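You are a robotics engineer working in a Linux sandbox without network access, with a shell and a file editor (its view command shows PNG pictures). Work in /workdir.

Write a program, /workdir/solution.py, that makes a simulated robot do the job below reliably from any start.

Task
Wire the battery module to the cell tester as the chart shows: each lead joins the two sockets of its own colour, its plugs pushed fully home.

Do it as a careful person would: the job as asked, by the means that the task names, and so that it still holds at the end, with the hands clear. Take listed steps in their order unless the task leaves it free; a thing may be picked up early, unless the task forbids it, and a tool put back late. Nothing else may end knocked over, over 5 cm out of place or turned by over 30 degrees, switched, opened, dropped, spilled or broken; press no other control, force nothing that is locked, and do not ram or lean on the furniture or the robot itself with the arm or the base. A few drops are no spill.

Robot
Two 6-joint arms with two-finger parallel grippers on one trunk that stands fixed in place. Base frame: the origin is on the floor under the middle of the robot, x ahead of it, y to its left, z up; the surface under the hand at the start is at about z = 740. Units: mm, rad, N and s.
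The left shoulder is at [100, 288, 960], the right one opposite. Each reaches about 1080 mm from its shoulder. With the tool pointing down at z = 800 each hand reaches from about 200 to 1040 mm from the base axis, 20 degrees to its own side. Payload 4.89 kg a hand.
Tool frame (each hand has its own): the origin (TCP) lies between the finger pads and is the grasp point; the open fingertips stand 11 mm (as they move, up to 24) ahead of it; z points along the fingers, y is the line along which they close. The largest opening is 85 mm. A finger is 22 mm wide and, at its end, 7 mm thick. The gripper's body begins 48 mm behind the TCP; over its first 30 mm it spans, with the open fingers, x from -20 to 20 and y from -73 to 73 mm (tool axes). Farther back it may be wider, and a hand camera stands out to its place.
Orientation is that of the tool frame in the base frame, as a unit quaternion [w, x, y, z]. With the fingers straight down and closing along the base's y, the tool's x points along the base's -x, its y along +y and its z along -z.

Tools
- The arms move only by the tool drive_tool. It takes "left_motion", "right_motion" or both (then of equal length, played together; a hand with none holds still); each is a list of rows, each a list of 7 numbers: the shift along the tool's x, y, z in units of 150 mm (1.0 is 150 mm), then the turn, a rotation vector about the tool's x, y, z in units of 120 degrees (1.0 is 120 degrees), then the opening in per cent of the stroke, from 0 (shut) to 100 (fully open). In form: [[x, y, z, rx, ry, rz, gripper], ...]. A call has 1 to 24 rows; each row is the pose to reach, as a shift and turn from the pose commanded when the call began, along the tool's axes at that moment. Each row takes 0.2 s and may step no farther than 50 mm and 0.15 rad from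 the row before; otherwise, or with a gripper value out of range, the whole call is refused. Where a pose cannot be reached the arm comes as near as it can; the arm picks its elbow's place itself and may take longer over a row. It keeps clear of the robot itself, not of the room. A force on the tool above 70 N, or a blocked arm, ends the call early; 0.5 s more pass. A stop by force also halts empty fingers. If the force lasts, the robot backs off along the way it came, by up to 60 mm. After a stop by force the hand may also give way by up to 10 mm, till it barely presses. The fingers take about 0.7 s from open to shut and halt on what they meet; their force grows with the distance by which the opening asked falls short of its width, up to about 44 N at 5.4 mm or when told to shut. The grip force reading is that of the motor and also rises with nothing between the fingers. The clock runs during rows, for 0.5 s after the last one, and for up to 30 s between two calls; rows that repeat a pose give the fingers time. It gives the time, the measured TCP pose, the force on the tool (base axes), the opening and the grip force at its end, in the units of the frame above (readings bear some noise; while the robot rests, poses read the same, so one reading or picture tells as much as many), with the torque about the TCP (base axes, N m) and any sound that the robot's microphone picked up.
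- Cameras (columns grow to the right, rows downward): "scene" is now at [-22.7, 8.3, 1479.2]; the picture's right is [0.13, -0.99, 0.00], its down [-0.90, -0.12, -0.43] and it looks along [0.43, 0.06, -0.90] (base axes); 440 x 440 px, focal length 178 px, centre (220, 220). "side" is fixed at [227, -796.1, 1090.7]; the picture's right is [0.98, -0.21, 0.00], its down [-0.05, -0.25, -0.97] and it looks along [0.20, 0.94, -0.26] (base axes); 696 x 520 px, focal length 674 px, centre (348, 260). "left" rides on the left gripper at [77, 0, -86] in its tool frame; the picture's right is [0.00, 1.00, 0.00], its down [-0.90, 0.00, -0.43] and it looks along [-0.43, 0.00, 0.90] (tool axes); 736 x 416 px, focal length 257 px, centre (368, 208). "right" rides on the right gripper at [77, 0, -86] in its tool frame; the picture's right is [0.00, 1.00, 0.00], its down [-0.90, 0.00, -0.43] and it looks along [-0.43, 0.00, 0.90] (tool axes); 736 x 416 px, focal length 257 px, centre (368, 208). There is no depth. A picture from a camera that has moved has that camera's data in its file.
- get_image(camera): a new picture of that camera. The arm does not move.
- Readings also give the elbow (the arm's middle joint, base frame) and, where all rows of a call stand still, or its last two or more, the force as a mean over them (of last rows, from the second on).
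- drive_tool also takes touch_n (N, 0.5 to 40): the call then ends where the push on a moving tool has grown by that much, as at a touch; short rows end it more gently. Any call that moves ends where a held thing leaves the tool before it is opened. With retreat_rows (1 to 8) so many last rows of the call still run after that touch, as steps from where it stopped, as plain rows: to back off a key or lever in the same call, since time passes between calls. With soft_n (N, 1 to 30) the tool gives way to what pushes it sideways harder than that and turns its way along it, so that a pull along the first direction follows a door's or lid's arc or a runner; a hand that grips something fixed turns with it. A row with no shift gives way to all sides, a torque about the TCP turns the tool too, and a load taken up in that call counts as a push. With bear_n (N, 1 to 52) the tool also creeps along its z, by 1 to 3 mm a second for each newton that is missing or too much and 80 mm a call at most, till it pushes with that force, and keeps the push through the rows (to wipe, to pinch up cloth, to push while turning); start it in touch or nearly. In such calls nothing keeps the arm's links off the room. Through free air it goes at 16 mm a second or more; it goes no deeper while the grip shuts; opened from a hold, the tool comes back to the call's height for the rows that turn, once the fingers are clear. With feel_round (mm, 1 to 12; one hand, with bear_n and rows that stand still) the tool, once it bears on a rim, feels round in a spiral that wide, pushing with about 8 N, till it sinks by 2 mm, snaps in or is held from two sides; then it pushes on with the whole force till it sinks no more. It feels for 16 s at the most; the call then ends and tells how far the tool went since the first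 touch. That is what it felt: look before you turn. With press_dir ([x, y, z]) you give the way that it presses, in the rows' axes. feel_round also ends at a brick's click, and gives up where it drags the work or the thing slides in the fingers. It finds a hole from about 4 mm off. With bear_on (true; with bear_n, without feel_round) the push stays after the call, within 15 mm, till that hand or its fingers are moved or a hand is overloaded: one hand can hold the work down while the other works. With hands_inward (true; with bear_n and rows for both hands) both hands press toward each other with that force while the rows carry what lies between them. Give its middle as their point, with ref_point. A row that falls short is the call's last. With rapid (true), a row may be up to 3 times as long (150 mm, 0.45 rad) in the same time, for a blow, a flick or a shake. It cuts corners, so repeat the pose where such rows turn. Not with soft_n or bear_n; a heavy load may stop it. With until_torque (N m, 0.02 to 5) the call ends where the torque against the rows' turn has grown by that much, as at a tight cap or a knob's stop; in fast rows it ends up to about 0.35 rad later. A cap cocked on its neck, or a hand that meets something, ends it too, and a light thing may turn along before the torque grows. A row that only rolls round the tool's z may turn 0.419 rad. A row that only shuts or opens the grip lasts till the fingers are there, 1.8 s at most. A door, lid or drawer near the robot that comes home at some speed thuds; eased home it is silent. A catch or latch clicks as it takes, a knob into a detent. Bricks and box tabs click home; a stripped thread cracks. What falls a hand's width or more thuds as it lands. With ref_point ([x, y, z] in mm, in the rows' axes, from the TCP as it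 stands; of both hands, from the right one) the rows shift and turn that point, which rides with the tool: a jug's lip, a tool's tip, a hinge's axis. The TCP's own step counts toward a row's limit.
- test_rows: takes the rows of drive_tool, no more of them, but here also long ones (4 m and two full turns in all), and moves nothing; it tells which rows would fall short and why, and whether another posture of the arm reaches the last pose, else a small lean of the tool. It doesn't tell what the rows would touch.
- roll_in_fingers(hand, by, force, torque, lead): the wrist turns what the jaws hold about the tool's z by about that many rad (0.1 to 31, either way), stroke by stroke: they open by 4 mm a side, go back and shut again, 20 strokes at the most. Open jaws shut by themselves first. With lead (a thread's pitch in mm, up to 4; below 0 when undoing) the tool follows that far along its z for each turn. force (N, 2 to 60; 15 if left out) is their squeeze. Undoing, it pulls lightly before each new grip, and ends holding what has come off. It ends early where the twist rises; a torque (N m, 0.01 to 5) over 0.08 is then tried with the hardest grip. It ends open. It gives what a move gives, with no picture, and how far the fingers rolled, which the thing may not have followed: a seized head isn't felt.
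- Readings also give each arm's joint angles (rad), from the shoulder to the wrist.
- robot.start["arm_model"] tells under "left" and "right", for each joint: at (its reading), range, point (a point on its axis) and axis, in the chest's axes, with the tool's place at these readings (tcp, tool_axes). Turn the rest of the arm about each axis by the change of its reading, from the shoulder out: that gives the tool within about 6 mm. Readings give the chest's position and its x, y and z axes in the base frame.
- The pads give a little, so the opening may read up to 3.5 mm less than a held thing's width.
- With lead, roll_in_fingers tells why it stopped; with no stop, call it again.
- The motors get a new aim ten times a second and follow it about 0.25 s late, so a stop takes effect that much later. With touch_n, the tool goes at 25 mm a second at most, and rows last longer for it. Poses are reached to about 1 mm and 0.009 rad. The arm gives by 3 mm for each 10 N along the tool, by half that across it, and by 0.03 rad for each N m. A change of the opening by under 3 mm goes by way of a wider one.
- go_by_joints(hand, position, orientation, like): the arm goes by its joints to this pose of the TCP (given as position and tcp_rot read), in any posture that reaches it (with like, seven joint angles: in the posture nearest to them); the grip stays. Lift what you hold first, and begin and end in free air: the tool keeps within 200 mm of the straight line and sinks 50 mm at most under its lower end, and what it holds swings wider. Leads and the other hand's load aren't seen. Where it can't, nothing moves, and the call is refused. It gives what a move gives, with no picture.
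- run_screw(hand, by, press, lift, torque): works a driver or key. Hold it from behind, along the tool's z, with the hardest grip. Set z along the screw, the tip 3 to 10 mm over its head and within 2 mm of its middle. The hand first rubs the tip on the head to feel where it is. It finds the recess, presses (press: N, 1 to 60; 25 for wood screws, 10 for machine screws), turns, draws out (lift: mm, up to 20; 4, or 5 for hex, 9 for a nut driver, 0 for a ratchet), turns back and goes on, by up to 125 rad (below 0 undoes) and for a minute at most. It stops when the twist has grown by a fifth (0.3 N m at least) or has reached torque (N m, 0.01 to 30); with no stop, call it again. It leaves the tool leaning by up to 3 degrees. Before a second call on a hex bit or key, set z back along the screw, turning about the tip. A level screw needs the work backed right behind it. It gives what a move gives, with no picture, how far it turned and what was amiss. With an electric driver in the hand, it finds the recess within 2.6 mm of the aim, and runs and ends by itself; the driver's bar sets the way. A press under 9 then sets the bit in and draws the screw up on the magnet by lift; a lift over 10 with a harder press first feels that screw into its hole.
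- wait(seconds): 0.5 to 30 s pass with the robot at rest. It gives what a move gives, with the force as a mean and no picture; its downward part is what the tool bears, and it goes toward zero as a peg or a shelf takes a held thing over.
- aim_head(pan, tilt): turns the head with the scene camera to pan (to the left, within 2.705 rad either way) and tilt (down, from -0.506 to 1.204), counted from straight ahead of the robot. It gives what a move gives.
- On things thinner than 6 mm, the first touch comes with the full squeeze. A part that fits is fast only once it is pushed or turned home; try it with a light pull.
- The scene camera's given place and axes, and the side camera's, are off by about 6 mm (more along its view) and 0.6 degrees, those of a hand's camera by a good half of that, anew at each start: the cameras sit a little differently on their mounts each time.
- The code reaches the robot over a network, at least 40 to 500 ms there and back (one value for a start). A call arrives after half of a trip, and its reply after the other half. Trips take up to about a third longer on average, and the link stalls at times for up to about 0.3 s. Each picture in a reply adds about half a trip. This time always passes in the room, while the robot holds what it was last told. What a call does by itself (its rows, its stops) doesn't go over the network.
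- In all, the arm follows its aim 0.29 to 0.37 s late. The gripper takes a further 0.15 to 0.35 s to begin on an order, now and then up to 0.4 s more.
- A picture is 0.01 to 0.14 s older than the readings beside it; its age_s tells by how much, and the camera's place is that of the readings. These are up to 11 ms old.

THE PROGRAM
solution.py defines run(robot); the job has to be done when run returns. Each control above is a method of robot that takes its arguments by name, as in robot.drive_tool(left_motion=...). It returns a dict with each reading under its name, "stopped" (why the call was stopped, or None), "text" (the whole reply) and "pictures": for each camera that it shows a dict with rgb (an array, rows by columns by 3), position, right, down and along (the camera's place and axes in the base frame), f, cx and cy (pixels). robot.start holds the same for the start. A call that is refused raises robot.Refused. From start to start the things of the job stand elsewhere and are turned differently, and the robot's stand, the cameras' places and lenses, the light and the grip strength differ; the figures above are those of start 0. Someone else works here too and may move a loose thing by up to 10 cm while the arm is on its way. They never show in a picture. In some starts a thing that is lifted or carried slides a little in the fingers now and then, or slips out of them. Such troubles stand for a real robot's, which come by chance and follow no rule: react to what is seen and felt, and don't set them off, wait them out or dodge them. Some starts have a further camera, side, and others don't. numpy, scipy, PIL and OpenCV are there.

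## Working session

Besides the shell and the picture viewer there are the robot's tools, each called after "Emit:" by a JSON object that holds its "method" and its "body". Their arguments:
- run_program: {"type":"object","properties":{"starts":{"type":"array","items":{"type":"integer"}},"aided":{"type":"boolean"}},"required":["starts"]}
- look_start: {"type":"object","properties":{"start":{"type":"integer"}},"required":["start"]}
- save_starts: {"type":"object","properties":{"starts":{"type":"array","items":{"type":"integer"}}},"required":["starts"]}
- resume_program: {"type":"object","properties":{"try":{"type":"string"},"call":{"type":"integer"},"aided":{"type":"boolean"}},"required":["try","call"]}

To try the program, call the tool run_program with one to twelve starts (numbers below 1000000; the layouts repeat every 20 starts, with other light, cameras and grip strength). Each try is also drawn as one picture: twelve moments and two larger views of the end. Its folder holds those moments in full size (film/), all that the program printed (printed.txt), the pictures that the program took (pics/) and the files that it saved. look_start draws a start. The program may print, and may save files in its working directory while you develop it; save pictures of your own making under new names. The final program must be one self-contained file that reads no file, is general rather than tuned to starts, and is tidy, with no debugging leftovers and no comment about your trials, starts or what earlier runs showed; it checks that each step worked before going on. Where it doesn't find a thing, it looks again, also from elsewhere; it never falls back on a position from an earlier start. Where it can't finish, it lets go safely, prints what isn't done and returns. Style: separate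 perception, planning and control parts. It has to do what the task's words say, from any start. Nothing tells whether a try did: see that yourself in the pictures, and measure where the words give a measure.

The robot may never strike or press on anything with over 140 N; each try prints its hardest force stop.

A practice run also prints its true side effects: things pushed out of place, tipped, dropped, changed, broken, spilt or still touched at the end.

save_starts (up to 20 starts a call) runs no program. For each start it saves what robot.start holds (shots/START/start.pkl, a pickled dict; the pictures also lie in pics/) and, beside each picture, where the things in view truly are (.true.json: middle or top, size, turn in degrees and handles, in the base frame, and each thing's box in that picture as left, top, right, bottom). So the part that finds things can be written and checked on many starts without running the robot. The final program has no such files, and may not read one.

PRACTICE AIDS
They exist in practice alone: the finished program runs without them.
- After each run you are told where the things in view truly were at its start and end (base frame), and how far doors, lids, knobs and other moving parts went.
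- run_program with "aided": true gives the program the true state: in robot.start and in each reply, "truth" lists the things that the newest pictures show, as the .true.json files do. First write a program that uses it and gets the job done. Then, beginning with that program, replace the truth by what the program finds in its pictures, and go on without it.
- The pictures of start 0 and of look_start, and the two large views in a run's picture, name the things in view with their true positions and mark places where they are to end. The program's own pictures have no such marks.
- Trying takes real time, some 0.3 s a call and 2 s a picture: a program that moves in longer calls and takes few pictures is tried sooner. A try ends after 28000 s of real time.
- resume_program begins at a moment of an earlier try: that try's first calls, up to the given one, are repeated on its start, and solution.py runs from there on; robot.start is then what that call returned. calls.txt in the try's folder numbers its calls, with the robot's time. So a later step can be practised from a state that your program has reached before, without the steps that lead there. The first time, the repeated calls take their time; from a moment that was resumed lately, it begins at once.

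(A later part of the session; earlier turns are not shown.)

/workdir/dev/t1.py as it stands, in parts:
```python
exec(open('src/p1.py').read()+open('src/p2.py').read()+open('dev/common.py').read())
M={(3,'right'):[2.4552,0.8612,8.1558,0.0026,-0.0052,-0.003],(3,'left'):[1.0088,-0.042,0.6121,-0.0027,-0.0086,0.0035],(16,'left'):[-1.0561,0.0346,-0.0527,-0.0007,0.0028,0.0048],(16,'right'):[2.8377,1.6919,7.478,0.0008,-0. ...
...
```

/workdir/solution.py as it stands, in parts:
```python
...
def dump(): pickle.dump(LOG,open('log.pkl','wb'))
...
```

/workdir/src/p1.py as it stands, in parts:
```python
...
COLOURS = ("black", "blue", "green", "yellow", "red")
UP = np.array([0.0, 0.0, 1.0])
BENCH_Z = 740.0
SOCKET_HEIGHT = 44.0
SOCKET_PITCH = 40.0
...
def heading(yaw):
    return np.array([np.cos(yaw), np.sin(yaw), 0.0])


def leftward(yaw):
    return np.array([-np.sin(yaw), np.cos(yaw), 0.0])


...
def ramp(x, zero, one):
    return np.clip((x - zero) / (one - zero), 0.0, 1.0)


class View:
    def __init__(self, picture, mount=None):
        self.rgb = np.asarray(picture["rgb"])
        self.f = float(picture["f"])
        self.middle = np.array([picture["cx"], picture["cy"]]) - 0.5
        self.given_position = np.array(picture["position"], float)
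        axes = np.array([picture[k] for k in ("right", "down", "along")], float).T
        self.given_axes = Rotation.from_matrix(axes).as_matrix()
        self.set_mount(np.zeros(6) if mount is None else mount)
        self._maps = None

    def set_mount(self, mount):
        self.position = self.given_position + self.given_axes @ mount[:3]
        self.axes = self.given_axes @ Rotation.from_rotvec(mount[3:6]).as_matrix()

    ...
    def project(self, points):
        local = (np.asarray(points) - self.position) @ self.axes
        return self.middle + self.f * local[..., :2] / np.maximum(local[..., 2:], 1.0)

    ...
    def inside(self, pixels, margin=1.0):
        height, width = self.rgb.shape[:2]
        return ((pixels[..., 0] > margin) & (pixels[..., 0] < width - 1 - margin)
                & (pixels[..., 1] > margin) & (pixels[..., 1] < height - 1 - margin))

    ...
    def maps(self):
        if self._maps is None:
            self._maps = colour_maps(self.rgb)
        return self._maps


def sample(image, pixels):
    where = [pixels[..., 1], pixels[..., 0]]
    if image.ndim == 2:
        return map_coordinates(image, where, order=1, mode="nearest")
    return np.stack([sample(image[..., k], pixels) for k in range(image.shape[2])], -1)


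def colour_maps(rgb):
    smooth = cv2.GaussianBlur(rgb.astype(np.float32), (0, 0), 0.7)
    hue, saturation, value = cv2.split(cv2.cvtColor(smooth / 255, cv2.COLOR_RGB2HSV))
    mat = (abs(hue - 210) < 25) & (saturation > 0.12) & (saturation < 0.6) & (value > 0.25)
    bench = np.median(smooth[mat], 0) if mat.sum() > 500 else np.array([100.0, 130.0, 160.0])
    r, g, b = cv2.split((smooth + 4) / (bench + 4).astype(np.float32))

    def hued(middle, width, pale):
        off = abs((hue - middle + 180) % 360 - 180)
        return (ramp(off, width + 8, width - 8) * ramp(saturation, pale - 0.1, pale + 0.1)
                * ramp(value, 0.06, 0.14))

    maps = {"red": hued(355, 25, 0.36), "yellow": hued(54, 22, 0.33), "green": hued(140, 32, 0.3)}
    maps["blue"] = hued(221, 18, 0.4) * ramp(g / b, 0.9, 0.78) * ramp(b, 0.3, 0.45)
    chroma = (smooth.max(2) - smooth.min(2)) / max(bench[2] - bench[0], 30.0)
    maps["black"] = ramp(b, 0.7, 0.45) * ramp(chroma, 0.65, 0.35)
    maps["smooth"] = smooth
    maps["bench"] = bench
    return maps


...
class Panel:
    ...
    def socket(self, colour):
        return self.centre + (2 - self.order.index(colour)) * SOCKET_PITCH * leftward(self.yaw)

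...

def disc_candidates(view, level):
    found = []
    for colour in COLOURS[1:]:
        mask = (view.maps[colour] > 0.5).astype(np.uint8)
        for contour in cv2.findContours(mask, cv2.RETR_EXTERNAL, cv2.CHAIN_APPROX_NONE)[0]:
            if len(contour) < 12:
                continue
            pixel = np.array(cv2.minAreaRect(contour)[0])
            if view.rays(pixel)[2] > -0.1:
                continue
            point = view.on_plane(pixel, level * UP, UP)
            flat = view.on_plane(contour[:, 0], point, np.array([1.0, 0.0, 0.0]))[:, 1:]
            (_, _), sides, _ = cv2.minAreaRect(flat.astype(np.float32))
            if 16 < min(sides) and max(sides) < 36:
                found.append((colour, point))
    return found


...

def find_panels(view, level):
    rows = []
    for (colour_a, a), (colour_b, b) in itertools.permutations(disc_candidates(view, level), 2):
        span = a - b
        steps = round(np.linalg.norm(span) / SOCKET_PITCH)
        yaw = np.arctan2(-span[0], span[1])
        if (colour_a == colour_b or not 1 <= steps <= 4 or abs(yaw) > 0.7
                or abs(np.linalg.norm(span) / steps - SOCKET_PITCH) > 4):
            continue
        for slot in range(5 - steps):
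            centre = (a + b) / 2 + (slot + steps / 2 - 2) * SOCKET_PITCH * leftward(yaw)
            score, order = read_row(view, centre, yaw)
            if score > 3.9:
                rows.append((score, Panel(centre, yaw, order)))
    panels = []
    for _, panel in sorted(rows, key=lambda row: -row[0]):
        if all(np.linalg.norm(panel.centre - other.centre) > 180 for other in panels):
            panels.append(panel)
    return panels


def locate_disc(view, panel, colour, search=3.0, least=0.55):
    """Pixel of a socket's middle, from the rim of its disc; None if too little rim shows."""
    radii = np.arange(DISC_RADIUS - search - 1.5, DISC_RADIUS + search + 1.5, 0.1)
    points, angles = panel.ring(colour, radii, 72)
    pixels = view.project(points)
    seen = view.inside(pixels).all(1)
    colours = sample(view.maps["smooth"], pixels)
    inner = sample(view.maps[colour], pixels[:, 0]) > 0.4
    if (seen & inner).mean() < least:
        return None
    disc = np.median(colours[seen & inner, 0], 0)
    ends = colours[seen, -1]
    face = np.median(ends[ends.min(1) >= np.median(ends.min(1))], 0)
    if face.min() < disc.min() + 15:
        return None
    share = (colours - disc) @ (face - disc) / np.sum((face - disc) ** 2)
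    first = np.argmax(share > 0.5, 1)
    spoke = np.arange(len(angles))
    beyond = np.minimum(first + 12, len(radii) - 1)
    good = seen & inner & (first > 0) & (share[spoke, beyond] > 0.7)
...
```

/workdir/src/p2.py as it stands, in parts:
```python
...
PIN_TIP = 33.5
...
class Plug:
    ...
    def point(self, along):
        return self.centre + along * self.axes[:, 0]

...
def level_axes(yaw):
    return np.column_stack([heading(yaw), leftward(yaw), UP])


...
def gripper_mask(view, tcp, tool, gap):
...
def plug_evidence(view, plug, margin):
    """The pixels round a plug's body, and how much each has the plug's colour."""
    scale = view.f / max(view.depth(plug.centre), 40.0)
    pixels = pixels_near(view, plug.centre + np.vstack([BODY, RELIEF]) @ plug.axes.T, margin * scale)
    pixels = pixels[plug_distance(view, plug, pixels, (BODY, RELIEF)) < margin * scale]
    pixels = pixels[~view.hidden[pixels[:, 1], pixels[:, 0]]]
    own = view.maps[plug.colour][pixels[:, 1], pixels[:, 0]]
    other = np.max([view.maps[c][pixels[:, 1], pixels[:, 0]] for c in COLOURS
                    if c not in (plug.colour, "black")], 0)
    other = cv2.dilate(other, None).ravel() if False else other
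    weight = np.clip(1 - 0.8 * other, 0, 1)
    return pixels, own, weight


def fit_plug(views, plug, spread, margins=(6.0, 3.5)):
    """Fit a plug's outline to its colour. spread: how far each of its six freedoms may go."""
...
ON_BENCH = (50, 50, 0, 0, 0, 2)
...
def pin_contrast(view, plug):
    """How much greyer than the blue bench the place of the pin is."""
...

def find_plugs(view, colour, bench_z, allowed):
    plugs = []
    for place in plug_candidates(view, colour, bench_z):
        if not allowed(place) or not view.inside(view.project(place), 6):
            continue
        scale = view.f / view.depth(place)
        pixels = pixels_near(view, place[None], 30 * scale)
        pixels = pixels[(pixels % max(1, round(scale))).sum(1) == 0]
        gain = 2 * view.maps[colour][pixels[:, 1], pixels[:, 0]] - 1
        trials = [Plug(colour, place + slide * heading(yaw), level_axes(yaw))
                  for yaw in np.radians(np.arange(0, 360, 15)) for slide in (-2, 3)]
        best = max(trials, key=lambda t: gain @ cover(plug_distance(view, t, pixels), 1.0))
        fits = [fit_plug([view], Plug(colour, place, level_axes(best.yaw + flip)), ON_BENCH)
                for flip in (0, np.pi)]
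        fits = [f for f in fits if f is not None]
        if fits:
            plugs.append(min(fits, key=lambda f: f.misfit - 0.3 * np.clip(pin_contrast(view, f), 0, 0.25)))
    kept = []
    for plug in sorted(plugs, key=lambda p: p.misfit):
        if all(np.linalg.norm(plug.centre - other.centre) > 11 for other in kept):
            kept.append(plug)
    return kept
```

View /workdir/dev/a.png

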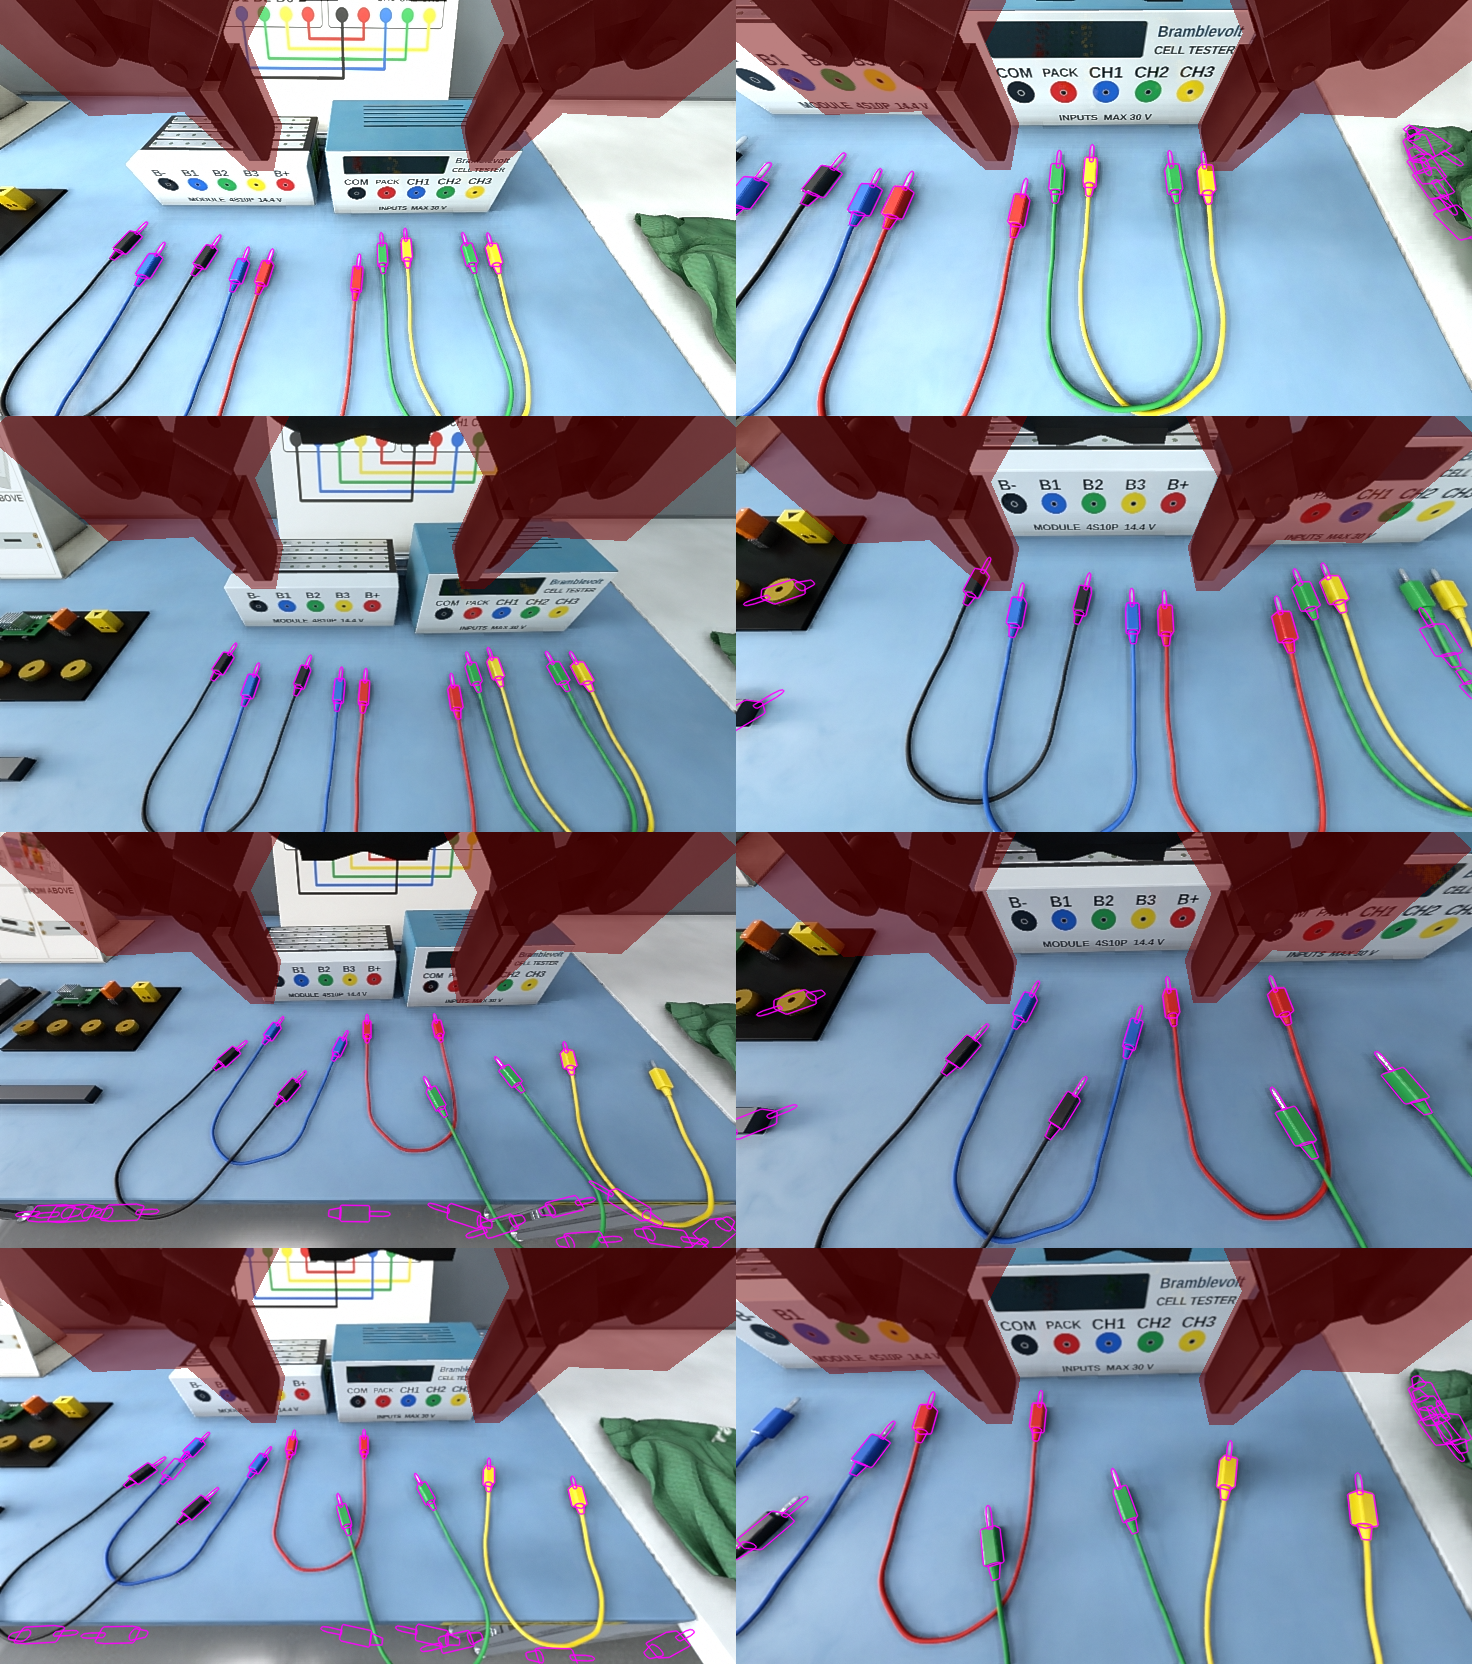

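```bash
cd /workdir; python3 - <<'E'
s=open('src/p1.py').read()
a=s.index('def disc_candidates'); b=s.index('def locate_disc')
s=s[:a]+'''def find_panels(view, level):
    """Rows of five differently coloured discs on white, at the sockets' height."""
    cell = 2.0
    xs = view.position[0] + np.arange(40.0, 560.0, cell)
    ys = view.position[1] + np.arange(-450.0, 450.0, cell)
    grid = np.stack([*np.meshgrid(xs, ys, indexing="ij"), np.full((len(xs), len(ys)), level)], -1)

    def on_ring(names, radius, degrees):
        stack = np.dstack([view.maps[name] * ~view.hidden for name in names])
        total = 0
        for angle in np.radians(degrees):
            pixels = view.project(grid + radius * np.array([0, np.cos(angle), np.sin(angle)]))
            total = total + cv2.remap(stack, pixels.astype(np.float32), None, cv2.INTER_LINEAR)
        return total / len(degrees)

    on_white = on_ring(["white"], 16.0, [-45, -10, 25, 155, 190, 225])
    inner = range(0, 360, 45)
    discs = np.dstack([on_ring(COLOURS[:4], 9.5, inner), on_ring(COLOURS[4:], 9.5, inner)])
    discs *= on_white[..., None]

    def slots(image, yaw):
        shifts = [(2 - k) * SOCKET_PITCH / cell * leftward(yaw) for k in range(5)]
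        return [cv2.warpAffine(image, np.array([[1, 0, -s[1]], [0, 1, -s[0]]]), image.shape[1::-1])
                for s in shifts]

    yaws = np.radians(np.arange(-36, 37, 2))
    rows = np.array([sum(slots(discs.max(2), yaw)) for yaw in yaws])
    panels = []
    for _ in range(4):
        k, i, j = np.unravel_index(rows.argmax(), rows.shape)
        rows[:, np.linalg.norm(grid - grid[i, j], axis=-1) < 170] = 0
        where = grid[i, j] + np.outer(2 - np.arange(5), SOCKET_PITCH * leftward(yaws[k]))
        match = sample(discs, ((where[:, :2] - grid[0, 0, :2]) / cell)[:, ::-1])
        order = max(itertools.permutations(range(5)), key=lambda p: match[range(5), p].sum())
        if match[range(5), order].min() > 0.25 and match[range(5), order].mean() > 0.45:
            panels.append(Panel(grid[i, j].copy(), yaws[k], tuple(COLOURS[c] for c in order)))
    return panels


'''+s[b:]
s=s.replace('''    maps["smooth"] = smooth
''','''    maps["white"] = ramp(saturation, 0.36, 0.24) * ramp(r, 0.6, 0.85)
    maps["smooth"] = smooth
''')
s=s.replace('SOCKET_HEIGHT = 44.0','SOCKET_HEIGHT = 45.0')
s=s.replace('''        self._maps = None

''','''        self.hidden = np.zeros(self.rgb.shape[:2], bool)
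        self._maps = None

''',1)
s=s.replace("seen = view.inside(pixels).all(1)","seen = view.inside(pixels).all(1) & (sample(view.hidden.astype(np.float32), pixels[:, ::10]).max(1) < 0.5)")
s+='''

def sight_discs(views, panel, search, least):
    sightings = [(view, colour, locate_disc(view, panel, colour, search, least))
                 for view in views for colour in COLOURS]
    return [s for s in sightings if s[2] is not None]


def calibrate(views, panel):
    """Solve for the camera's true mount and the panel's pose from several views of its discs."""
    x = np.r_[panel.centre, panel.yaw, np.zeros(6)]

    def apply(x):
        for view in views:
            view.set_mount(x[4:])
        return Panel(x[:3].copy(), x[3], panel.order)

    def residuals(x):
        trial = apply(x)
        misses = [view.project(trial.socket(colour)) - pixel for view, colour, pixel in sightings]
        return np.concatenate(misses + [x[4:7] * 0.03, x[7:] * 25, [(x[2] - panel.centre[2]) * 0.01]])

    for search in (6, 6, 3, 2):
        sightings = sight_discs(views, apply(x), search, 0.65)
        if len(sightings) < 4:
            return None
        fit = least_squares(residuals, x, loss="soft_l1", f_scale=0.3, x_scale="jac")
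        x = fit.x
    error = np.sqrt(np.mean(fit.fun ** 2))
    print("calibration", len(sightings), x.round(4), round(error, 3))
    if len(sightings) < 2.5 * len(views) or error > 0.6:
        return None
    return x[4:], apply(x)


def track_panel(view, panel, least_discs=2):
    """The panel's pose as this view shows it; None if its discs aren't near where they were."""
    x = np.zeros(3)

    def shifted(x):
        return Panel(panel.centre + [x[0], x[1], 0], panel.yaw + x[2], panel.order)

    def residuals(x):
        misses = [view.project(shifted(x).socket(colour)) - pixel for _, colour, pixel in sightings]
        return np.concatenate(misses + [x * [0.05, 0.05, 15]])

    for search in (5, 2):
        sightings = sight_discs([view], shifted(x), search, 0.4)
        if len(sightings) < least_discs:
            return None
        fit = least_squares(residuals, x, loss="soft_l1", f_scale=0.3, x_scale=[1, 1, 0.02])
        x = fit.x
    return shifted(x) if np.median(abs(fit.fun)) < 0.8 else None
'''
open('src/p1.py','w').write(s)
s=open('src/p2.py').read()
s=s.replace("    other = cv2.dilate(other, None).ravel() if False else other\n","")
s=s.replace('''def find_plugs(''','''def bench_share(view, place):
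    """How much of a ring round the place is bare bench."""
    angles = np.arange(24) * np.pi / 12
    pixels = view.project(place + 24 * np.c_[np.cos(angles), np.sin(angles), 0 * angles])
    pixels = pixels[view.inside(pixels) & (sample(view.hidden.astype(np.float32), pixels) < 0.5)]
    return sample(view.maps["mat"], pixels).mean() if len(pixels) else 0.0


def find_plugs(''')
s=s.replace("if not allowed(place) or not view.inside(view.project(place), 6):","if not allowed(place) or not view.inside(view.project(place), 12) or bench_share(view, place) < 0.3:")
s=s.replace("        if all(np.linalg.norm(plug.centre - other.centre) > 11 for other in kept):","        plug.misfit += 0.12 * ramp(pin_contrast(view, plug), 0.14, 0.06)\n        if plug.misfit < 0.25 and all(np.linalg.norm(plug.centre - other.centre) > 11 for other in kept):")
s=s.replace("    return kept","    return sorted(kept, key=lambda p: p.misfit)")
open('src/p2.py','w').write(s)
s=open('src/p1.py').read()
s=s.replace('''    maps["smooth"] = smooth
''','''    maps["mat"] = (ramp(abs(hue - 210), 45, 30) * ramp(saturation, 0.06, 0.12) * ramp(r / b, 1.4, 1.3)
                   * (1 - maps["blue"]) * (1 - maps["black"]))
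    maps["smooth"] = smooth
''')
open('src/p1.py','w').write(s)
E
cat > src/p3.py <<'E'


FINGER_REACH = 23.9
TILT = np.radians(12)


def tool_axes(yaw=0.0, tilt=0.0, roll=0.0):
    """Fingers down, leaning toward the heading by tilt, with the camera on the near side."""
    return Rotation.from_euler("ZXY", [yaw, roll, -tilt]).as_matrix() @ np.diag([-1.0, 1.0, -1.0])


class Arm:
    def __init__(self, robot, side):
        self.robot, self.side = robot, side
        self.sign = 1 if side == "left" else -1
        self.mount = None
        self._read(robot.start)
        self.aim, self.aim_axes = self.position, self.axes
        self.opening = min(self.gap, 85.0)

    def _read(self, reply):
        self.position = np.array(reply[self.side + "_position"], float)
        w, x, y, z = reply[self.side + "_tcp_rot"]
        self.axes = Rotation.from_quat([x, y, z, w]).as_matrix()
        self.force = np.array(reply[self.side + "_force"], float)
        self.gap = float(reply[self.side + "_finger_gap"])

    def move(self, position=None, axes=None, opening=None, step=45.0, hold=0, loaded=False, **options):
        """Go straight to a pose; returns why the move was stopped, or None."""
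        goal = self.aim if position is None else np.asarray(position, float)
        goal_axes = self.aim_axes if axes is None else axes
        self.opening = self.opening if opening is None else float(np.clip(opening, 0, 85))
        while True:
            shift = self.aim_axes.T @ (goal - self.aim)
            turn = Rotation.from_matrix(self.aim_axes.T @ goal_axes).as_rotvec()
            count = int(np.ceil(max(np.linalg.norm(shift) / step, np.linalg.norm(turn) / 0.14, 1)))
            shares = np.minimum(np.arange(1, min(count + hold, 24) + 1) / count, 1.0)
            rows = [[*(shift * s / 150), *(turn * s / np.radians(120)), self.opening / 0.85] for s in shares]
            reply = self.robot.drive_tool(**{self.side + "_motion": np.array(rows).tolist()}, **options)
            self._read(reply)
            if reply["stopped"] or "bear_n" in options:
                self.aim, self.aim_axes = self.position, self.axes
                return reply["stopped"]
            self.aim = self.aim + self.aim_axes @ shift * shares[-1]
            self.aim_axes = self.aim_axes @ Rotation.from_rotvec(turn * shares[-1]).as_matrix()
            if shares[-1] == 1:
                break
        if not loaded:
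            self.aim = self.aim + 0.4 * (self.position - self.aim)
            drift = Rotation.from_matrix(self.axes @ self.aim_axes.T).as_rotvec()
            self.aim_axes = Rotation.from_rotvec(0.3 * drift).as_matrix() @ self.aim_axes
        return None

    def settle_at(self, position, axes, tolerance, **options):
        stopped = self.move(position, axes, **options)
        for _ in range(3):
            if stopped or np.all(abs(self.position - position) < tolerance):
                break
            stopped = self.move(position, axes)
        return stopped

    def look(self):
        self._read(self.robot.wait(seconds=0.5))
        view = View(self.robot.get_image(camera=self.side)["pictures"][self.side], self.mount)
        view.hidden = gripper_mask(view, self.position, self.axes, self.gap)
        return view


class Job:
    def __init__(self, robot):
        self.robot = robot
        self.arms = [Arm(robot, "left"), Arm(robot, "right")]
        self.active = None
        self.panels = []
        self.bench_z = BENCH_Z
        self.done = set()

    def park(self, arm):
        arm.move([*arm.aim[:2], max(arm.aim[2], 950)])
        arm.move([380, 540 * arm.sign, 1040], tool_axes(), 85)

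    def use(self, arm):
        if self.active is not arm and self.active is not None:
            self.park(self.active)
        self.active = arm

    def travel(self, arm, position, axes, opening):
        if arm.aim[2] < 900:
            arm.move([*arm.aim[:2], 910])
        arm.move([*position[:2], max(position[2], 910)], axes, opening)
        if position[2] < 910:
            arm.move(position, axes, step=25)

    def set_up(self):
        for arm in self.arms:
            self.park(arm)
        for arm in self.arms:
            self.use(arm)
            for y in (100, 0, 200, -100):
                arm.move([410, y * arm.sign, 980], tool_axes(0, 0.3))
                panels = find_panels(arm.look(), BENCH_Z + SOCKET_HEIGHT)
                print(panels)
                if len(panels) == 2:
                    break
            panel = max(panels, key=lambda p: arm.sign * p.centre[1])
            views = []
            for back, side, up, yaw, tilt, roll in ((120, 0, 150, 0, 15, 0), (90, 45, 95, -32, 20, 0),
                                                    (100, 0, 80, 0, 42, 22), (90, -45, 95, 32, 20, 0),
                                                    (100, 0, 80, 0, 42, -22), (75, 0, 60, 0, 20, 0),
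                                                    (95, 0, 110, 0, 0, 0)):
                arm.move(panel.centre + level_axes(panel.yaw) @ [-back, side, up],
                         tool_axes(*np.radians([yaw, tilt, roll]) + [panel.yaw, 0, 0]))
                views.append(arm.look())
            arm.mount, panel = calibrate(views, panel)
            self.panels.append(panel)
        self.bench_z = np.mean([p.centre[2] for p in self.panels]) - SOCKET_HEIGHT

    def allowed(self, place):
        return all((place - p.centre) @ heading(p.yaw) < -12 or abs((place - p.centre) @ leftward(p.yaw)) > 130
                   for p in self.panels)

    def survey(self, arm):
        middle = np.mean([p.centre for p in self.panels], 0)
        self.travel(arm, [middle[0] - 125, middle[1] + 40 * arm.sign, 960], tool_axes(), 85)
        view = arm.look()
        return {c: find_plugs(view, c, self.bench_z, self.allowed)[:2 - sum((c, k) in self.done for k in (0, 1))]
                for c in COLOURS}

    def grasp_pose(self, plug):
        axes = tool_axes(plug.yaw, TILT)
        tip = plug.point(-1.0)
        tip[2] = self.bench_z + 1.3 + 11 * np.sin(TILT)
        return tip - FINGER_REACH * axes[:, 2], axes

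    def pick(self, arm, plug):
        self.travel(arm, [*(plug.centre + 70 * heading(0))[:2], 900], tool_axes(), 85)
        top = arm.look()
        plug = fit_plug([top], plug, ON_BENCH)
        position, axes = self.grasp_pose(plug)
        self.travel(arm, position + 70 * UP, axes, 28)
        near = arm.look()
        both = fit_plug([top, near], plug, (50, 50, 3, 0.3, 0.3, 2))
        plug = fit_plug([near], plug, ON_BENCH)
        print("pick", plug.colour, plug.centre.round(1), round(plug.yaw, 3), round(plug.misfit, 3), both.centre.round(1),
              Rotation.from_matrix(both.axes).as_euler("ZYX").round(3), round(both.misfit, 3))
        position, axes = self.grasp_pose(plug)
        arm.move(position + 20 * UP, axes, step=15)
        stopped = arm.move(position, axes, step=5, touch_n=4)
        arm.look()
        arm.move(opening=0, hold=1, loaded=True)
        arm.look()
        print("  grip", stopped, arm.gap, (arm.position - position).round(1))
        centre = arm.axes.T @ (plug.centre - arm.position)
        centre[1] = 0
        pitch = np.arcsin(arm.axes[2, 0])
        return centre, pitch

    def insert(self, arm, colour, index, centre, pitch):
        def pose(depth):
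            panel = self.panels[index]
            axes = tool_axes(panel.yaw, -pitch)
            return panel.socket(colour) + (depth - PIN_TIP) * heading(panel.yaw) - axes @ centre, axes

        arm.move(arm.aim + 70 * UP, step=15)
        arm.look()
        position, axes = pose(-14)
        stopped = arm.move(position + 30 * UP, axes, step=10, touch_n=6)
        print("  carry", stopped, arm.force, arm.gap)
        arm.move(*pose(-10), step=10)
        panel = track_panel(arm.look(), self.panels[index], 1)
        print("  panel", None if panel is None else ((panel.centre - self.panels[index].centre).round(2), round(panel.yaw - self.panels[index].yaw, 4)))
        self.panels[index] = panel or self.panels[index]
        if arm.gap < 8:
            return False
        arm.settle_at(*pose(-3), 0.7)
        arm.look()
        for depth in (7, 20, 26):
            arm.move(*pose(depth), step=3, loaded=True)
            miss = level_axes(self.panels[index].yaw).T @ (arm.position - pose(0)[0])
            print("  push", depth, miss.round(1), arm.force)
            if miss[0] < 3:
                arm.look()
                arm.move(*pose(-20))
                return False
        arm.look()
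        arm.move(arm.position, step=3, loaded=True)
        arm.move(opening=24, hold=1)
        arm.move(arm.aim + 50 * UP, step=15)
        arm.look()
        return True

    def wire(self):
        self.set_up()
        for colour in ("red", "black", "blue", "green", "yellow"):
            for _ in range(3):
                todo = [k for k in (0, 1) if (colour, k) not in self.done]
                if not todo:
                    break
                plugs = sorted(self.survey(self.active)[colour], key=lambda p: -p.centre[1])
                print(colour, todo, [(p.centre.round(), round(p.yaw, 2), round(p.misfit, 2)) for p in plugs])
                if len(plugs) < len(todo):
                    break
                pairs = list(zip(plugs, todo))
                plug, index = max(pairs, key=lambda q: abs(q[0].centre[1] - self.panels[q[1]].socket(colour)[1]))
                ends = np.array([plug.centre, self.panels[index].socket(colour)])
                arm = min(self.arms, key=lambda a: np.linalg.norm(ends[:, :2] - [60, 420 * a.sign], axis=1).max()
                          - 80 * (a is self.active))
                self.use(arm)
                if self.insert(arm, colour, index, *self.pick(arm, plug)):
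                    self.done.add((colour, index))
                else:
                    arm.move(opening=30, hold=1)
        self.survey(self.active)
        self.park(self.active)
        print(len(self.done))


def run(robot):
    Job(robot).wire()
E
cat > dev/harness.py <<'E'


# ---- dev harness
import pickle as _pk, builtins as _b, traceback as _tb, time as _tm, zlib as _z
_out = None
_rec = []
def print(*a, **k):
    if _out: _b.print(f"[{len(_rec)}]", *a, file=_out, flush=True)
    else: _b.print(f"[{len(_rec)}]", *a)
class _Rec:
    def __init__(s, r): s._r = r; s.start = r.start; s.Refused = r.Refused
    def __getattr__(s, n):
        def f(**k):
            o = getattr(s._r, n)(**k); _rec.append((n, k, o)); return o
        return f
_run = run
def run(robot):
    global _out
    _out = open("out.txt", "w"); np.set_printoptions(suppress=True, linewidth=200, legacy="1.25")
    t = _tm.time()
    try: _run(_Rec(robot))
    except Exception: print(_tb.format_exc()); _b.print("CRASH")
    print("real", round(_tm.time() - t), "cpu", round(_tm.process_time()))
    _pk.dump((robot.start, _rec), open("rec.pkl", "wb"))
E
cat > dev/build.sh <<'E'
cd /workdir; cat src/p1.py src/p2.py src/p3.py dev/harness.py > solution.py; python3 -c "import solution"
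E
sh dev/build.sh
```

```text
(no output)
```

Emit:
{"method": "run_program", "body": {"starts": [0,3]}}

```text
start 0: the program ran to its end; ended at 440 s after 386 calls; force stops 0; side effects: none; picture: runs/005_start0/film.png
truly, at the start (base frame, mm): black test lead middle [333.0, 257.0, 743.0]; black plug middle [449.0, 312.0, 746.0], turned -89.0 degrees; black plug middle [451.0, 200.0, 746.0], turned -92.0 degrees; blue test lead middle [344.0, 196.0, 742.0]; blue plug middle [462.0, 253.0, 746.0], turned -90.0 degrees; blue plug middle [462.0, 141.0, 746.0], turned -90.0 degrees; red test lead middle [358.0, 57.0, 742.0]; red plug middle [475.0, 113.0, 746.0], turned -90.0 degrees; red plug middle [475.0, 1.0, 746.0], turned -90.0 degrees; green test lead middle [308.0, 9.0, 743.0]; green plug middle [433.0, 46.0, 746.0], turned -99.0 degrees; green plug middle [415.0, -65.0, 746.0], turned -99.0 degrees; yellow test lead middle [403.0, -271.0, 742.0]; yellow plug middle [504.0, -188.0, 746.0], turned -76.0 degrees; yellow plug middle [531.0, -297.0, 746.0], turned -76.0 degrees; cell tester middle [618.0, -68.0, 797.0], turned -90.0 degrees
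truly, at the end (base frame, mm): black test lead middle [476.0, 142.0, 776.0]; black plug middle [531.0, 259.0, 785.0], turned -85.0 degrees; black plug middle [547.0, 12.0, 785.0], turned -90.0 degrees; blue test lead middle [451.0, 72.0, 768.0]; blue plug middle [534.0, 219.0, 785.0], turned -86.0 degrees; blue plug middle [547.0, -68.0, 785.0], turned -90.0 degrees; red test lead middle [432.0, 29.0, 759.0]; red plug middle [542.0, 100.0, 785.0], turned -86.0 degrees; red plug middle [547.0, -28.0, 785.0], turned -90.0 degrees; green test lead middle [448.0, 34.0, 767.0]; green plug middle [531.0, 179.0, 785.0], turned -85.0 degrees; green plug middle [547.0, -108.0, 785.0], turned -90.0 degrees; yellow test lead middle [403.0, -271.0, 742.0]; yellow plug middle [504.0, -188.0, 746.0], turned -76.0 degrees; yellow plug middle [531.0, -297.0, 746.0], turned -76.0 degrees; green t-shirt middle [381.0, -513.0, 762.0]

start 3: the program ran to its end; ended at 397 s after 344 calls; force stops 0; side effects: rig tester was pushed out of place; rig red lead is still touched; picture: runs/005_start3/film.png
truly, at the start (base frame, mm): black test lead middle [367.0, 220.0, 742.0]; black plug middle [493.0, 253.0, 746.0], turned -101.0 degrees; black plug middle [472.0, 143.0, 746.0], turned -101.0 degrees; blue test lead middle [338.0, 156.0, 743.0]; blue plug middle [459.0, 207.0, 746.0], turned -92.0 degrees; blue plug middle [452.0, 95.0, 746.0], turned -92.0 degrees; red test lead middle [328.0, 15.0, 742.0]; red plug middle [449.0, 63.0, 746.0], turned -94.0 degrees; red plug middle [442.0, -49.0, 746.0], turned -94.0 degrees; green test lead middle [358.0, -139.0, 743.0]; green plug middle [475.0, -80.0, 746.0], turned -90.0 degrees; green plug middle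 [476.0, -192.0, 746.0], turned -90.0 degrees; yellow test lead middle [361.0, -162.0, 742.0]; yellow plug middle [483.0, -112.0, 746.0], turned -92.0 degrees; yellow plug middle [476.0, -224.0, 746.0], turned -94.0 degrees; cell tester middle [604.0, -126.0, 797.0], turned -89.0 degrees
truly, at the end (base frame, mm): black test lead middle [484.0, 260.0, 812.0]; black plug middle [554.0, 365.0, 785.0], turned -132.0 degrees; black plug middle [542.0, 119.0, 789.0], turned 172.0 degrees; blue test lead middle [437.0, 263.0, 777.0]; blue plug middle [526.0, 337.0, 785.0], turned -134.0 degrees; blue plug middle [463.0, 130.0, 793.0], turned 172.0 degrees; red test lead middle [400.0, 398.0, 921.0]; red plug middle [445.0, 249.0, 786.0], turned -135.0 degrees; red plug middle [379.0, 475.0, 985.0], turned 154.0 degrees; green test lead middle [316.0, -88.0, 743.0]; green plug middle [366.0, 78.0, 746.0], turned -36.0 degrees; green plug middle [453.0, -184.0, 746.0], turned -101.0 degrees; yellow test lead middle [344.0, -97.0, 743.0]; yellow plug middle [390.0, 79.0, 746.0], turned -47.0 degrees; yellow plug middle [474.0, -224.0, 746.0], turned -108.0 degrees; green t-shirt middle [381.0, -563.0, 762.0]
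```

```bash
cd /workdir; for d in runs/005*; do echo $d; cut -c1-190 $d/out.txt | grep -v "push 20\|push 7 " ; done
```

```text
runs/005_start0
[7] [Panel(centre=array([551.5, -69.2, 785. ]), yaw=0.0, order=('black', 'red', 'blue', 'green', 'yellow')), Panel(centre=array([533.5, 174.8, 785. ]), yaw=0.10471975511965978, order=('black
[28] calibration 31 [538.6882 176.7338 784.4276   0.1074   1.9219   3.9877   1.3443   0.0004  -0.0001  -0.0102] 0.112
[33] [Panel(centre=array([557.6, -70.9, 785. ]), yaw=0.0, order=('black', 'red', 'blue', 'green', 'yellow')), Panel(centre=array([537.6, 183.1, 785. ]), yaw=0.13962634015954636, order=('blac
[54] calibration 31 [557.5884 -68.9065 784.7463   0.0051   2.4298   0.3272  11.7782   0.0036   0.      -0.    ] 0.154
[58] red [0, 1] [(array([471., 112., 746.]), 0.01, 0.05), (array([472.,  -0., 746.]), -0.0, 0.05)]
[67] pick red [471.8  -0.1 745.6] 0.003 0.043 [471.4  -0.2 746.7] [ 0.001 -0.014  0.004] 0.046
[74]   grip None 12.0 [-0.3 -0.4  1.7]
[78]   carry None [-0.7  0.3 -1. ] 12.0
[81]   panel None
[88]   push 26 [19.   0.9  0.2] [-19.3   1.9   1.8]
[99] red [0] [(array([471., 112., 746.]), 0.01, 0.04)]
[110] pick red [471.9 113.4 745.6] 0.004 0.037 [472.1 113.3 745.3] [ 0.006 -0.04   0.045] 0.044
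[117]   grip stopped in row 5 (left hand): the force on the tool changed by as much as was asked; the commanded pose now lies on the row's line, as far along as the tool got 11.7 [2.  0.1 4.
[121]   carry None [-0.9 -0.6  0.6] 11.7
[124]   panel (array([-0.66, -0.58,  0.  ]), -0.0011)
[130]   push 26 [19.2  0.   0.8] [-18.5   1.8   5.6]
[141] black [0, 1] [(array([446., 311., 746.]), 0.02, 0.04), (array([448., 200., 746.]), -0.03, 0.04)]
[149] pick black [448.  199.9 745.6] -0.033 0.017 [448.8 199.9 744.4] [-0.034 -0.018  0.   ] 0.026
[156]   grip None 12.0 [-0.9 -0.1 -0.3]
[160]   carry None [ 0.3  0.3 -0.3] 12.0
[163]   panel (array([0.42, 1.68, 0.  ]), 0.0004)
[172]   push 26 [19.5 -0.7  0.2] [-19.2  -0.9   4.2]
[183] black [0] [(array([449., 303., 746.]), 0.9, 0.05)]
[192] pick black [449.  303.6 745.6] 0.886 0.045 [449.4 303.9 744.7] [ 0.886 -0.011  0.015] 0.044
[199]   grip None 11.9 [-0.9 -0.7 -0.5]
[203]   carry None [-0.4  0.4 -1.2] 11.9
[206]   panel None
[212]   push 26 [21.1  0.5  0.9] [-18.7   2.6   4. ]
[223] blue [0, 1] [(array([459., 252., 746.]), 0.0, 0.08), (array([459., 139., 746.]), -0.0, 0.07)]
[231] pick blue [459.2 139.5 745.6] 0.0 0.061 [459.3 139.4 746. ] [ 0.001 -0.045  0.163] 0.069
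[238]   grip None 12.0 [-0.1 -1.4  0.3]
[242]   carry None [-0.5 -0.4 -0.7] 12.0
[245]   panel None
[251]   push 26 [18.9 -0.8  0. ] [-22.6   1.1   4.1]
[262] blue [0] [(array([463., 254., 746.]), 0.85, 0.07)]
[270] pick blue [463.3 253.8 745.6] 0.844 0.072 [463.2 253.6 746.5] [ 0.853 -0.034  0.149] 0.079
[277]   grip None 12.0 [-0.4 -0.4 -0.5]
[281]   carry None [-0.6  1.7 -0.4] 12.0
[284]   panel None
[290]   push 26 [19.3  2.3 -0.1] [-22.1   1.6   4.8]
[301] green [0, 1] [(array([432.,  46., 746.]), -0.15, 0.09), (array([413., -64., 746.]), -0.15, 0.05)]
[309] pick green [431.4  46.1 745.6] -0.15 0.084 [431.9  45.9 745. ] [-0.154 -0.044 -0.028] 0.083
[316]   grip stopped in row 5 (left hand): the force on the tool changed by as much as was asked; the commanded pose now lies on the row's line, as far along as the tool got 12.2 [ 1.2 -0.7 
[320]   carry None [-0.1 -0.2 -0.2] 12.2
[323]   panel None
[329]   push 26 [23.   2.4 -0.1] [-9.   4.7  2.3]
[340] green [1] [(array([415., -63., 746.]), -0.77, 0.05)]
[350] pick green [413.4 -64.4 745.6] -0.767 0.043 [413.3 -64.3 746.5] [-0.766 -0.015 -0.008] 0.065
[357]   grip None 11.7 [ 0.6  0.  -0.2]
[361]   carry None [-0.6  0.8 -0.2] 11.7
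[364]   panel None
[370]   push 26 [19.2 -0.8  0.3] [-25.3  -0.9   6.6]
[381] yellow [0, 1] [(array([ 501., -190.,  746.]), 0.25, 0.06)]
[386] 8
[386] real 416 cpu 18
runs/005_start3
[7] [Panel(centre=array([556.5, 134.1, 785. ]), yaw=0.0, order=('black', 'blue', 'green', 'yellow', 'red')), Panel(centre=array([ 544.5, -123.9,  785. ]), yaw=0.03490658503988659, order=('bl
[28] calibration 31 [558.4816 131.9738 784.4854  -0.001   -0.1102  -0.1976  -0.1654  -0.0025  -0.0051   0.0028] 0.124
[33] [Panel(centre=array([ 543.3, -127.3,  785. ]), yaw=0.0, order=('black', 'red', 'blue', 'green', 'yellow')), Panel(centre=array([559.3, 138.7, 785. ]), yaw=0.0, order=('black', 'blue', '
[54] calibration 30 [ 543.292  -126.57    784.4592    0.0176    0.7818    0.5138    8.5775    0.0044   -0.0009   -0.004 ] 0.098
[58] red [0, 1] [(array([445.,  64., 745.]), -0.06, 0.05), (array([438., -48., 745.]), -0.07, 0.04)]
[66] pick red [437.5 -48.3 745.5] -0.068 0.027 [437.8 -48.4 745.2] [-0.071 -0.029  0.018] 0.055
[73]   grip None 12.0 [ 0.  -0.4 -0.2]
[77]   carry None [-0.4 -0.4 -0.3] 12.0
[80]   panel (array([-0.04,  0.17,  0.  ]), -0.0)
[88]   push 26 [18.7 -0.   0.2] [-21.8  -2.3   3.9]
[99] red [0] [(array([446.,  64., 745.]), 0.21, 0.07)]
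[107] pick red [446.5  63.2 745.5] 0.214 0.028 [446.6  63.3 745.6] [ 0.208 -0.02   0.027] 0.046
[114]   grip stopped in row 5 (right hand): the force on the tool changed by as much as was asked; the commanded pose now lies on the row's line, as far along as the tool got 11.8 [-0.1  1.4
[118]   carry None [ 0.7 -0.7 -0.1] 11.8
[121]   panel (array([-0.34,  0.31,  0.  ]), 0.006)
[130]   push 26 [19.  -0.6  0.1] [-21.6  -4.2   4.3]
[141] black [0, 1] [(array([489., 254., 745.]), -0.19, 0.04), (array([467., 144., 745.]), -0.2, 0.03)]
[149] pick black [467.5 143.5 745.5] -0.2 0.025 [468.  143.4 744.8] [-0.198 -0.058  0.045] 0.034
[156]   grip None 12.3 [0.5 0.4 0.7]
[160]   carry None [-0.2 -0.3  1. ] 12.3
[163]   panel (array([-0.39,  0.33,  0.  ]), 0.0032)
[169]   push 26 [19.9 -0.1  0.3] [-19.4  -0.8   3.4]
[180] black [0] [(array([487., 251., 745.]), 0.75, 0.04)]
[191] pick black [488.8 250.8 745.5] 0.723 0.034 [489.2 251.5 744.4] [ 0.725 -0.037  0.052] 0.054
[198]   grip stopped in row 4 (left hand): the force on the tool changed by as much as was asked; the commanded pose now lies on the row's line, as far along as the tool got 12.2 [-0.3  0.6 
[202]   carry None [-0.2  0.1 -1.4] 12.2
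[205]   panel (array([ 1.08, -0.74,  0.  ]), -0.0048)
[211]   push 26 [18.1  0.4  0.2] [-23.8   0.4   4.2]
[222] blue [0, 1] [(array([485., 165., 745.]), -0.18, 0.03), (array([449.,  95., 745.]), -0.02, 0.04)]
[233] pick blue [447.6  95.2 745.5] -0.016 0.043 [447.9  94.8 745.4] [-0.023 -0.03   0.049] 0.118
[240]   grip None 12.0 [-1.2  0.1  1.8]
[244]   carry None [-0.9  0.2  0.2] 12.0
[247]   panel None
[254]   push 26 [19.5  0.   0.4] [-23.9   0.    7.4]
[265] blue [0] [(array([510., 160., 745.]), 0.33, 0.05)]
[276] pick blue [510.6 158.9 745.5] 0.369 0.066 [509.7 158.6 747.3] [ 0.366 -0.042  0.14 ] 0.057
[283]   grip None 12.2 [-0.2 -0.4 -0.1]
[287]   carry None [-0.5  0.5 -0.4] 12.2
[290]   panel None
[297]   push 26 [17.4  0.6  1.3] [-27.4   1.3   6.5]
[308] green [0, 1] [(array([471., -80., 745.]), -0.0, 0.15), (array([ 472., -192.,  745.]), -0.0, 0.08)]
[317] pick green [472.7 -79.3 745.5] -0.007 0.177 [473.4 -79.2 744.3] [-0.012 -0.057  0.016] 0.176
[324]   grip stopped in row 5 (left hand): the force on the tool changed by as much as was asked; the commanded pose now lies on the row's line, as far along as the tool got 2.9 [ 0.4 -2.2 1
[328]   carry stopped in row 6 (left hand): the force on the tool changed by as much as was asked; the commanded pose now lies on the row's line, as far along as the tool got [  2.   -3.5 -1
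[331]   panel None
[336] green [0, 1] [(array([357.,  50., 745.]), 1.01, 0.08)]
[339] yellow [0, 1] [(array([379.,  58., 745.]), 0.83, 0.07)]
[344] 6
[344] real 385 cpu 18
```

```bash
cd /workdir; cat > dev/rec.py <<'E'
# usage: rec.py rundir cols scale idx...   (idx: call numbers of pictures, a:b for all in the range)
import sys,pickle,cv2,numpy as np
st,rec=pickle.load(open(sys.argv[1]+'/rec.pkl','rb'))
cols=int(sys.argv[2]); sc=float(sys.argv[3]); idx=[]
P=[i+1 for i,r in enumerate(rec) if r[0]=='get_image']
for a in sys.argv[4:]:
    if ':' in a: lo,hi=map(int,a.split(':')); idx+=[i for i in P if lo<=i<=hi]
    else: idx.append(max(i for i in P if i<=int(a)))
ims=[]
for i in idx:
    c,p=list(rec[i-1][2]['pictures'].items())[0]
    im=p['rgb'][::-1,::-1,::-1] if c in('left','right') else p['rgb'][...,::-1]
    im=cv2.resize(im.copy(),(int(736*sc),int(416*sc)),interpolation=cv2.INTER_AREA if sc<1 else cv2.INTER_CUBIC)
    cv2.putText(im,f'{i} {c}',(5,18),0,.55,(255,0,255),2); ims.append(im)
while len(ims)%cols: ims.append(0*ims[0])
cv2.imwrite('/workdir/dev/a.png',np.vstack([np.hstack(ims[r:r+cols]) for r in range(0,len(ims),cols)]))
E
python3 dev/rec.py runs/005_start3 3 .7 141 222 265 308:336; python3 dev/rec.py runs/005_start0 3 .7 141 183 223 262 301 323 331 340 381 ; mv dev/a.png dev/b.png;  python3 dev/rec.py runs/005_start3 3 .7 141 222 265 308:336
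```

```text
(no output)
```

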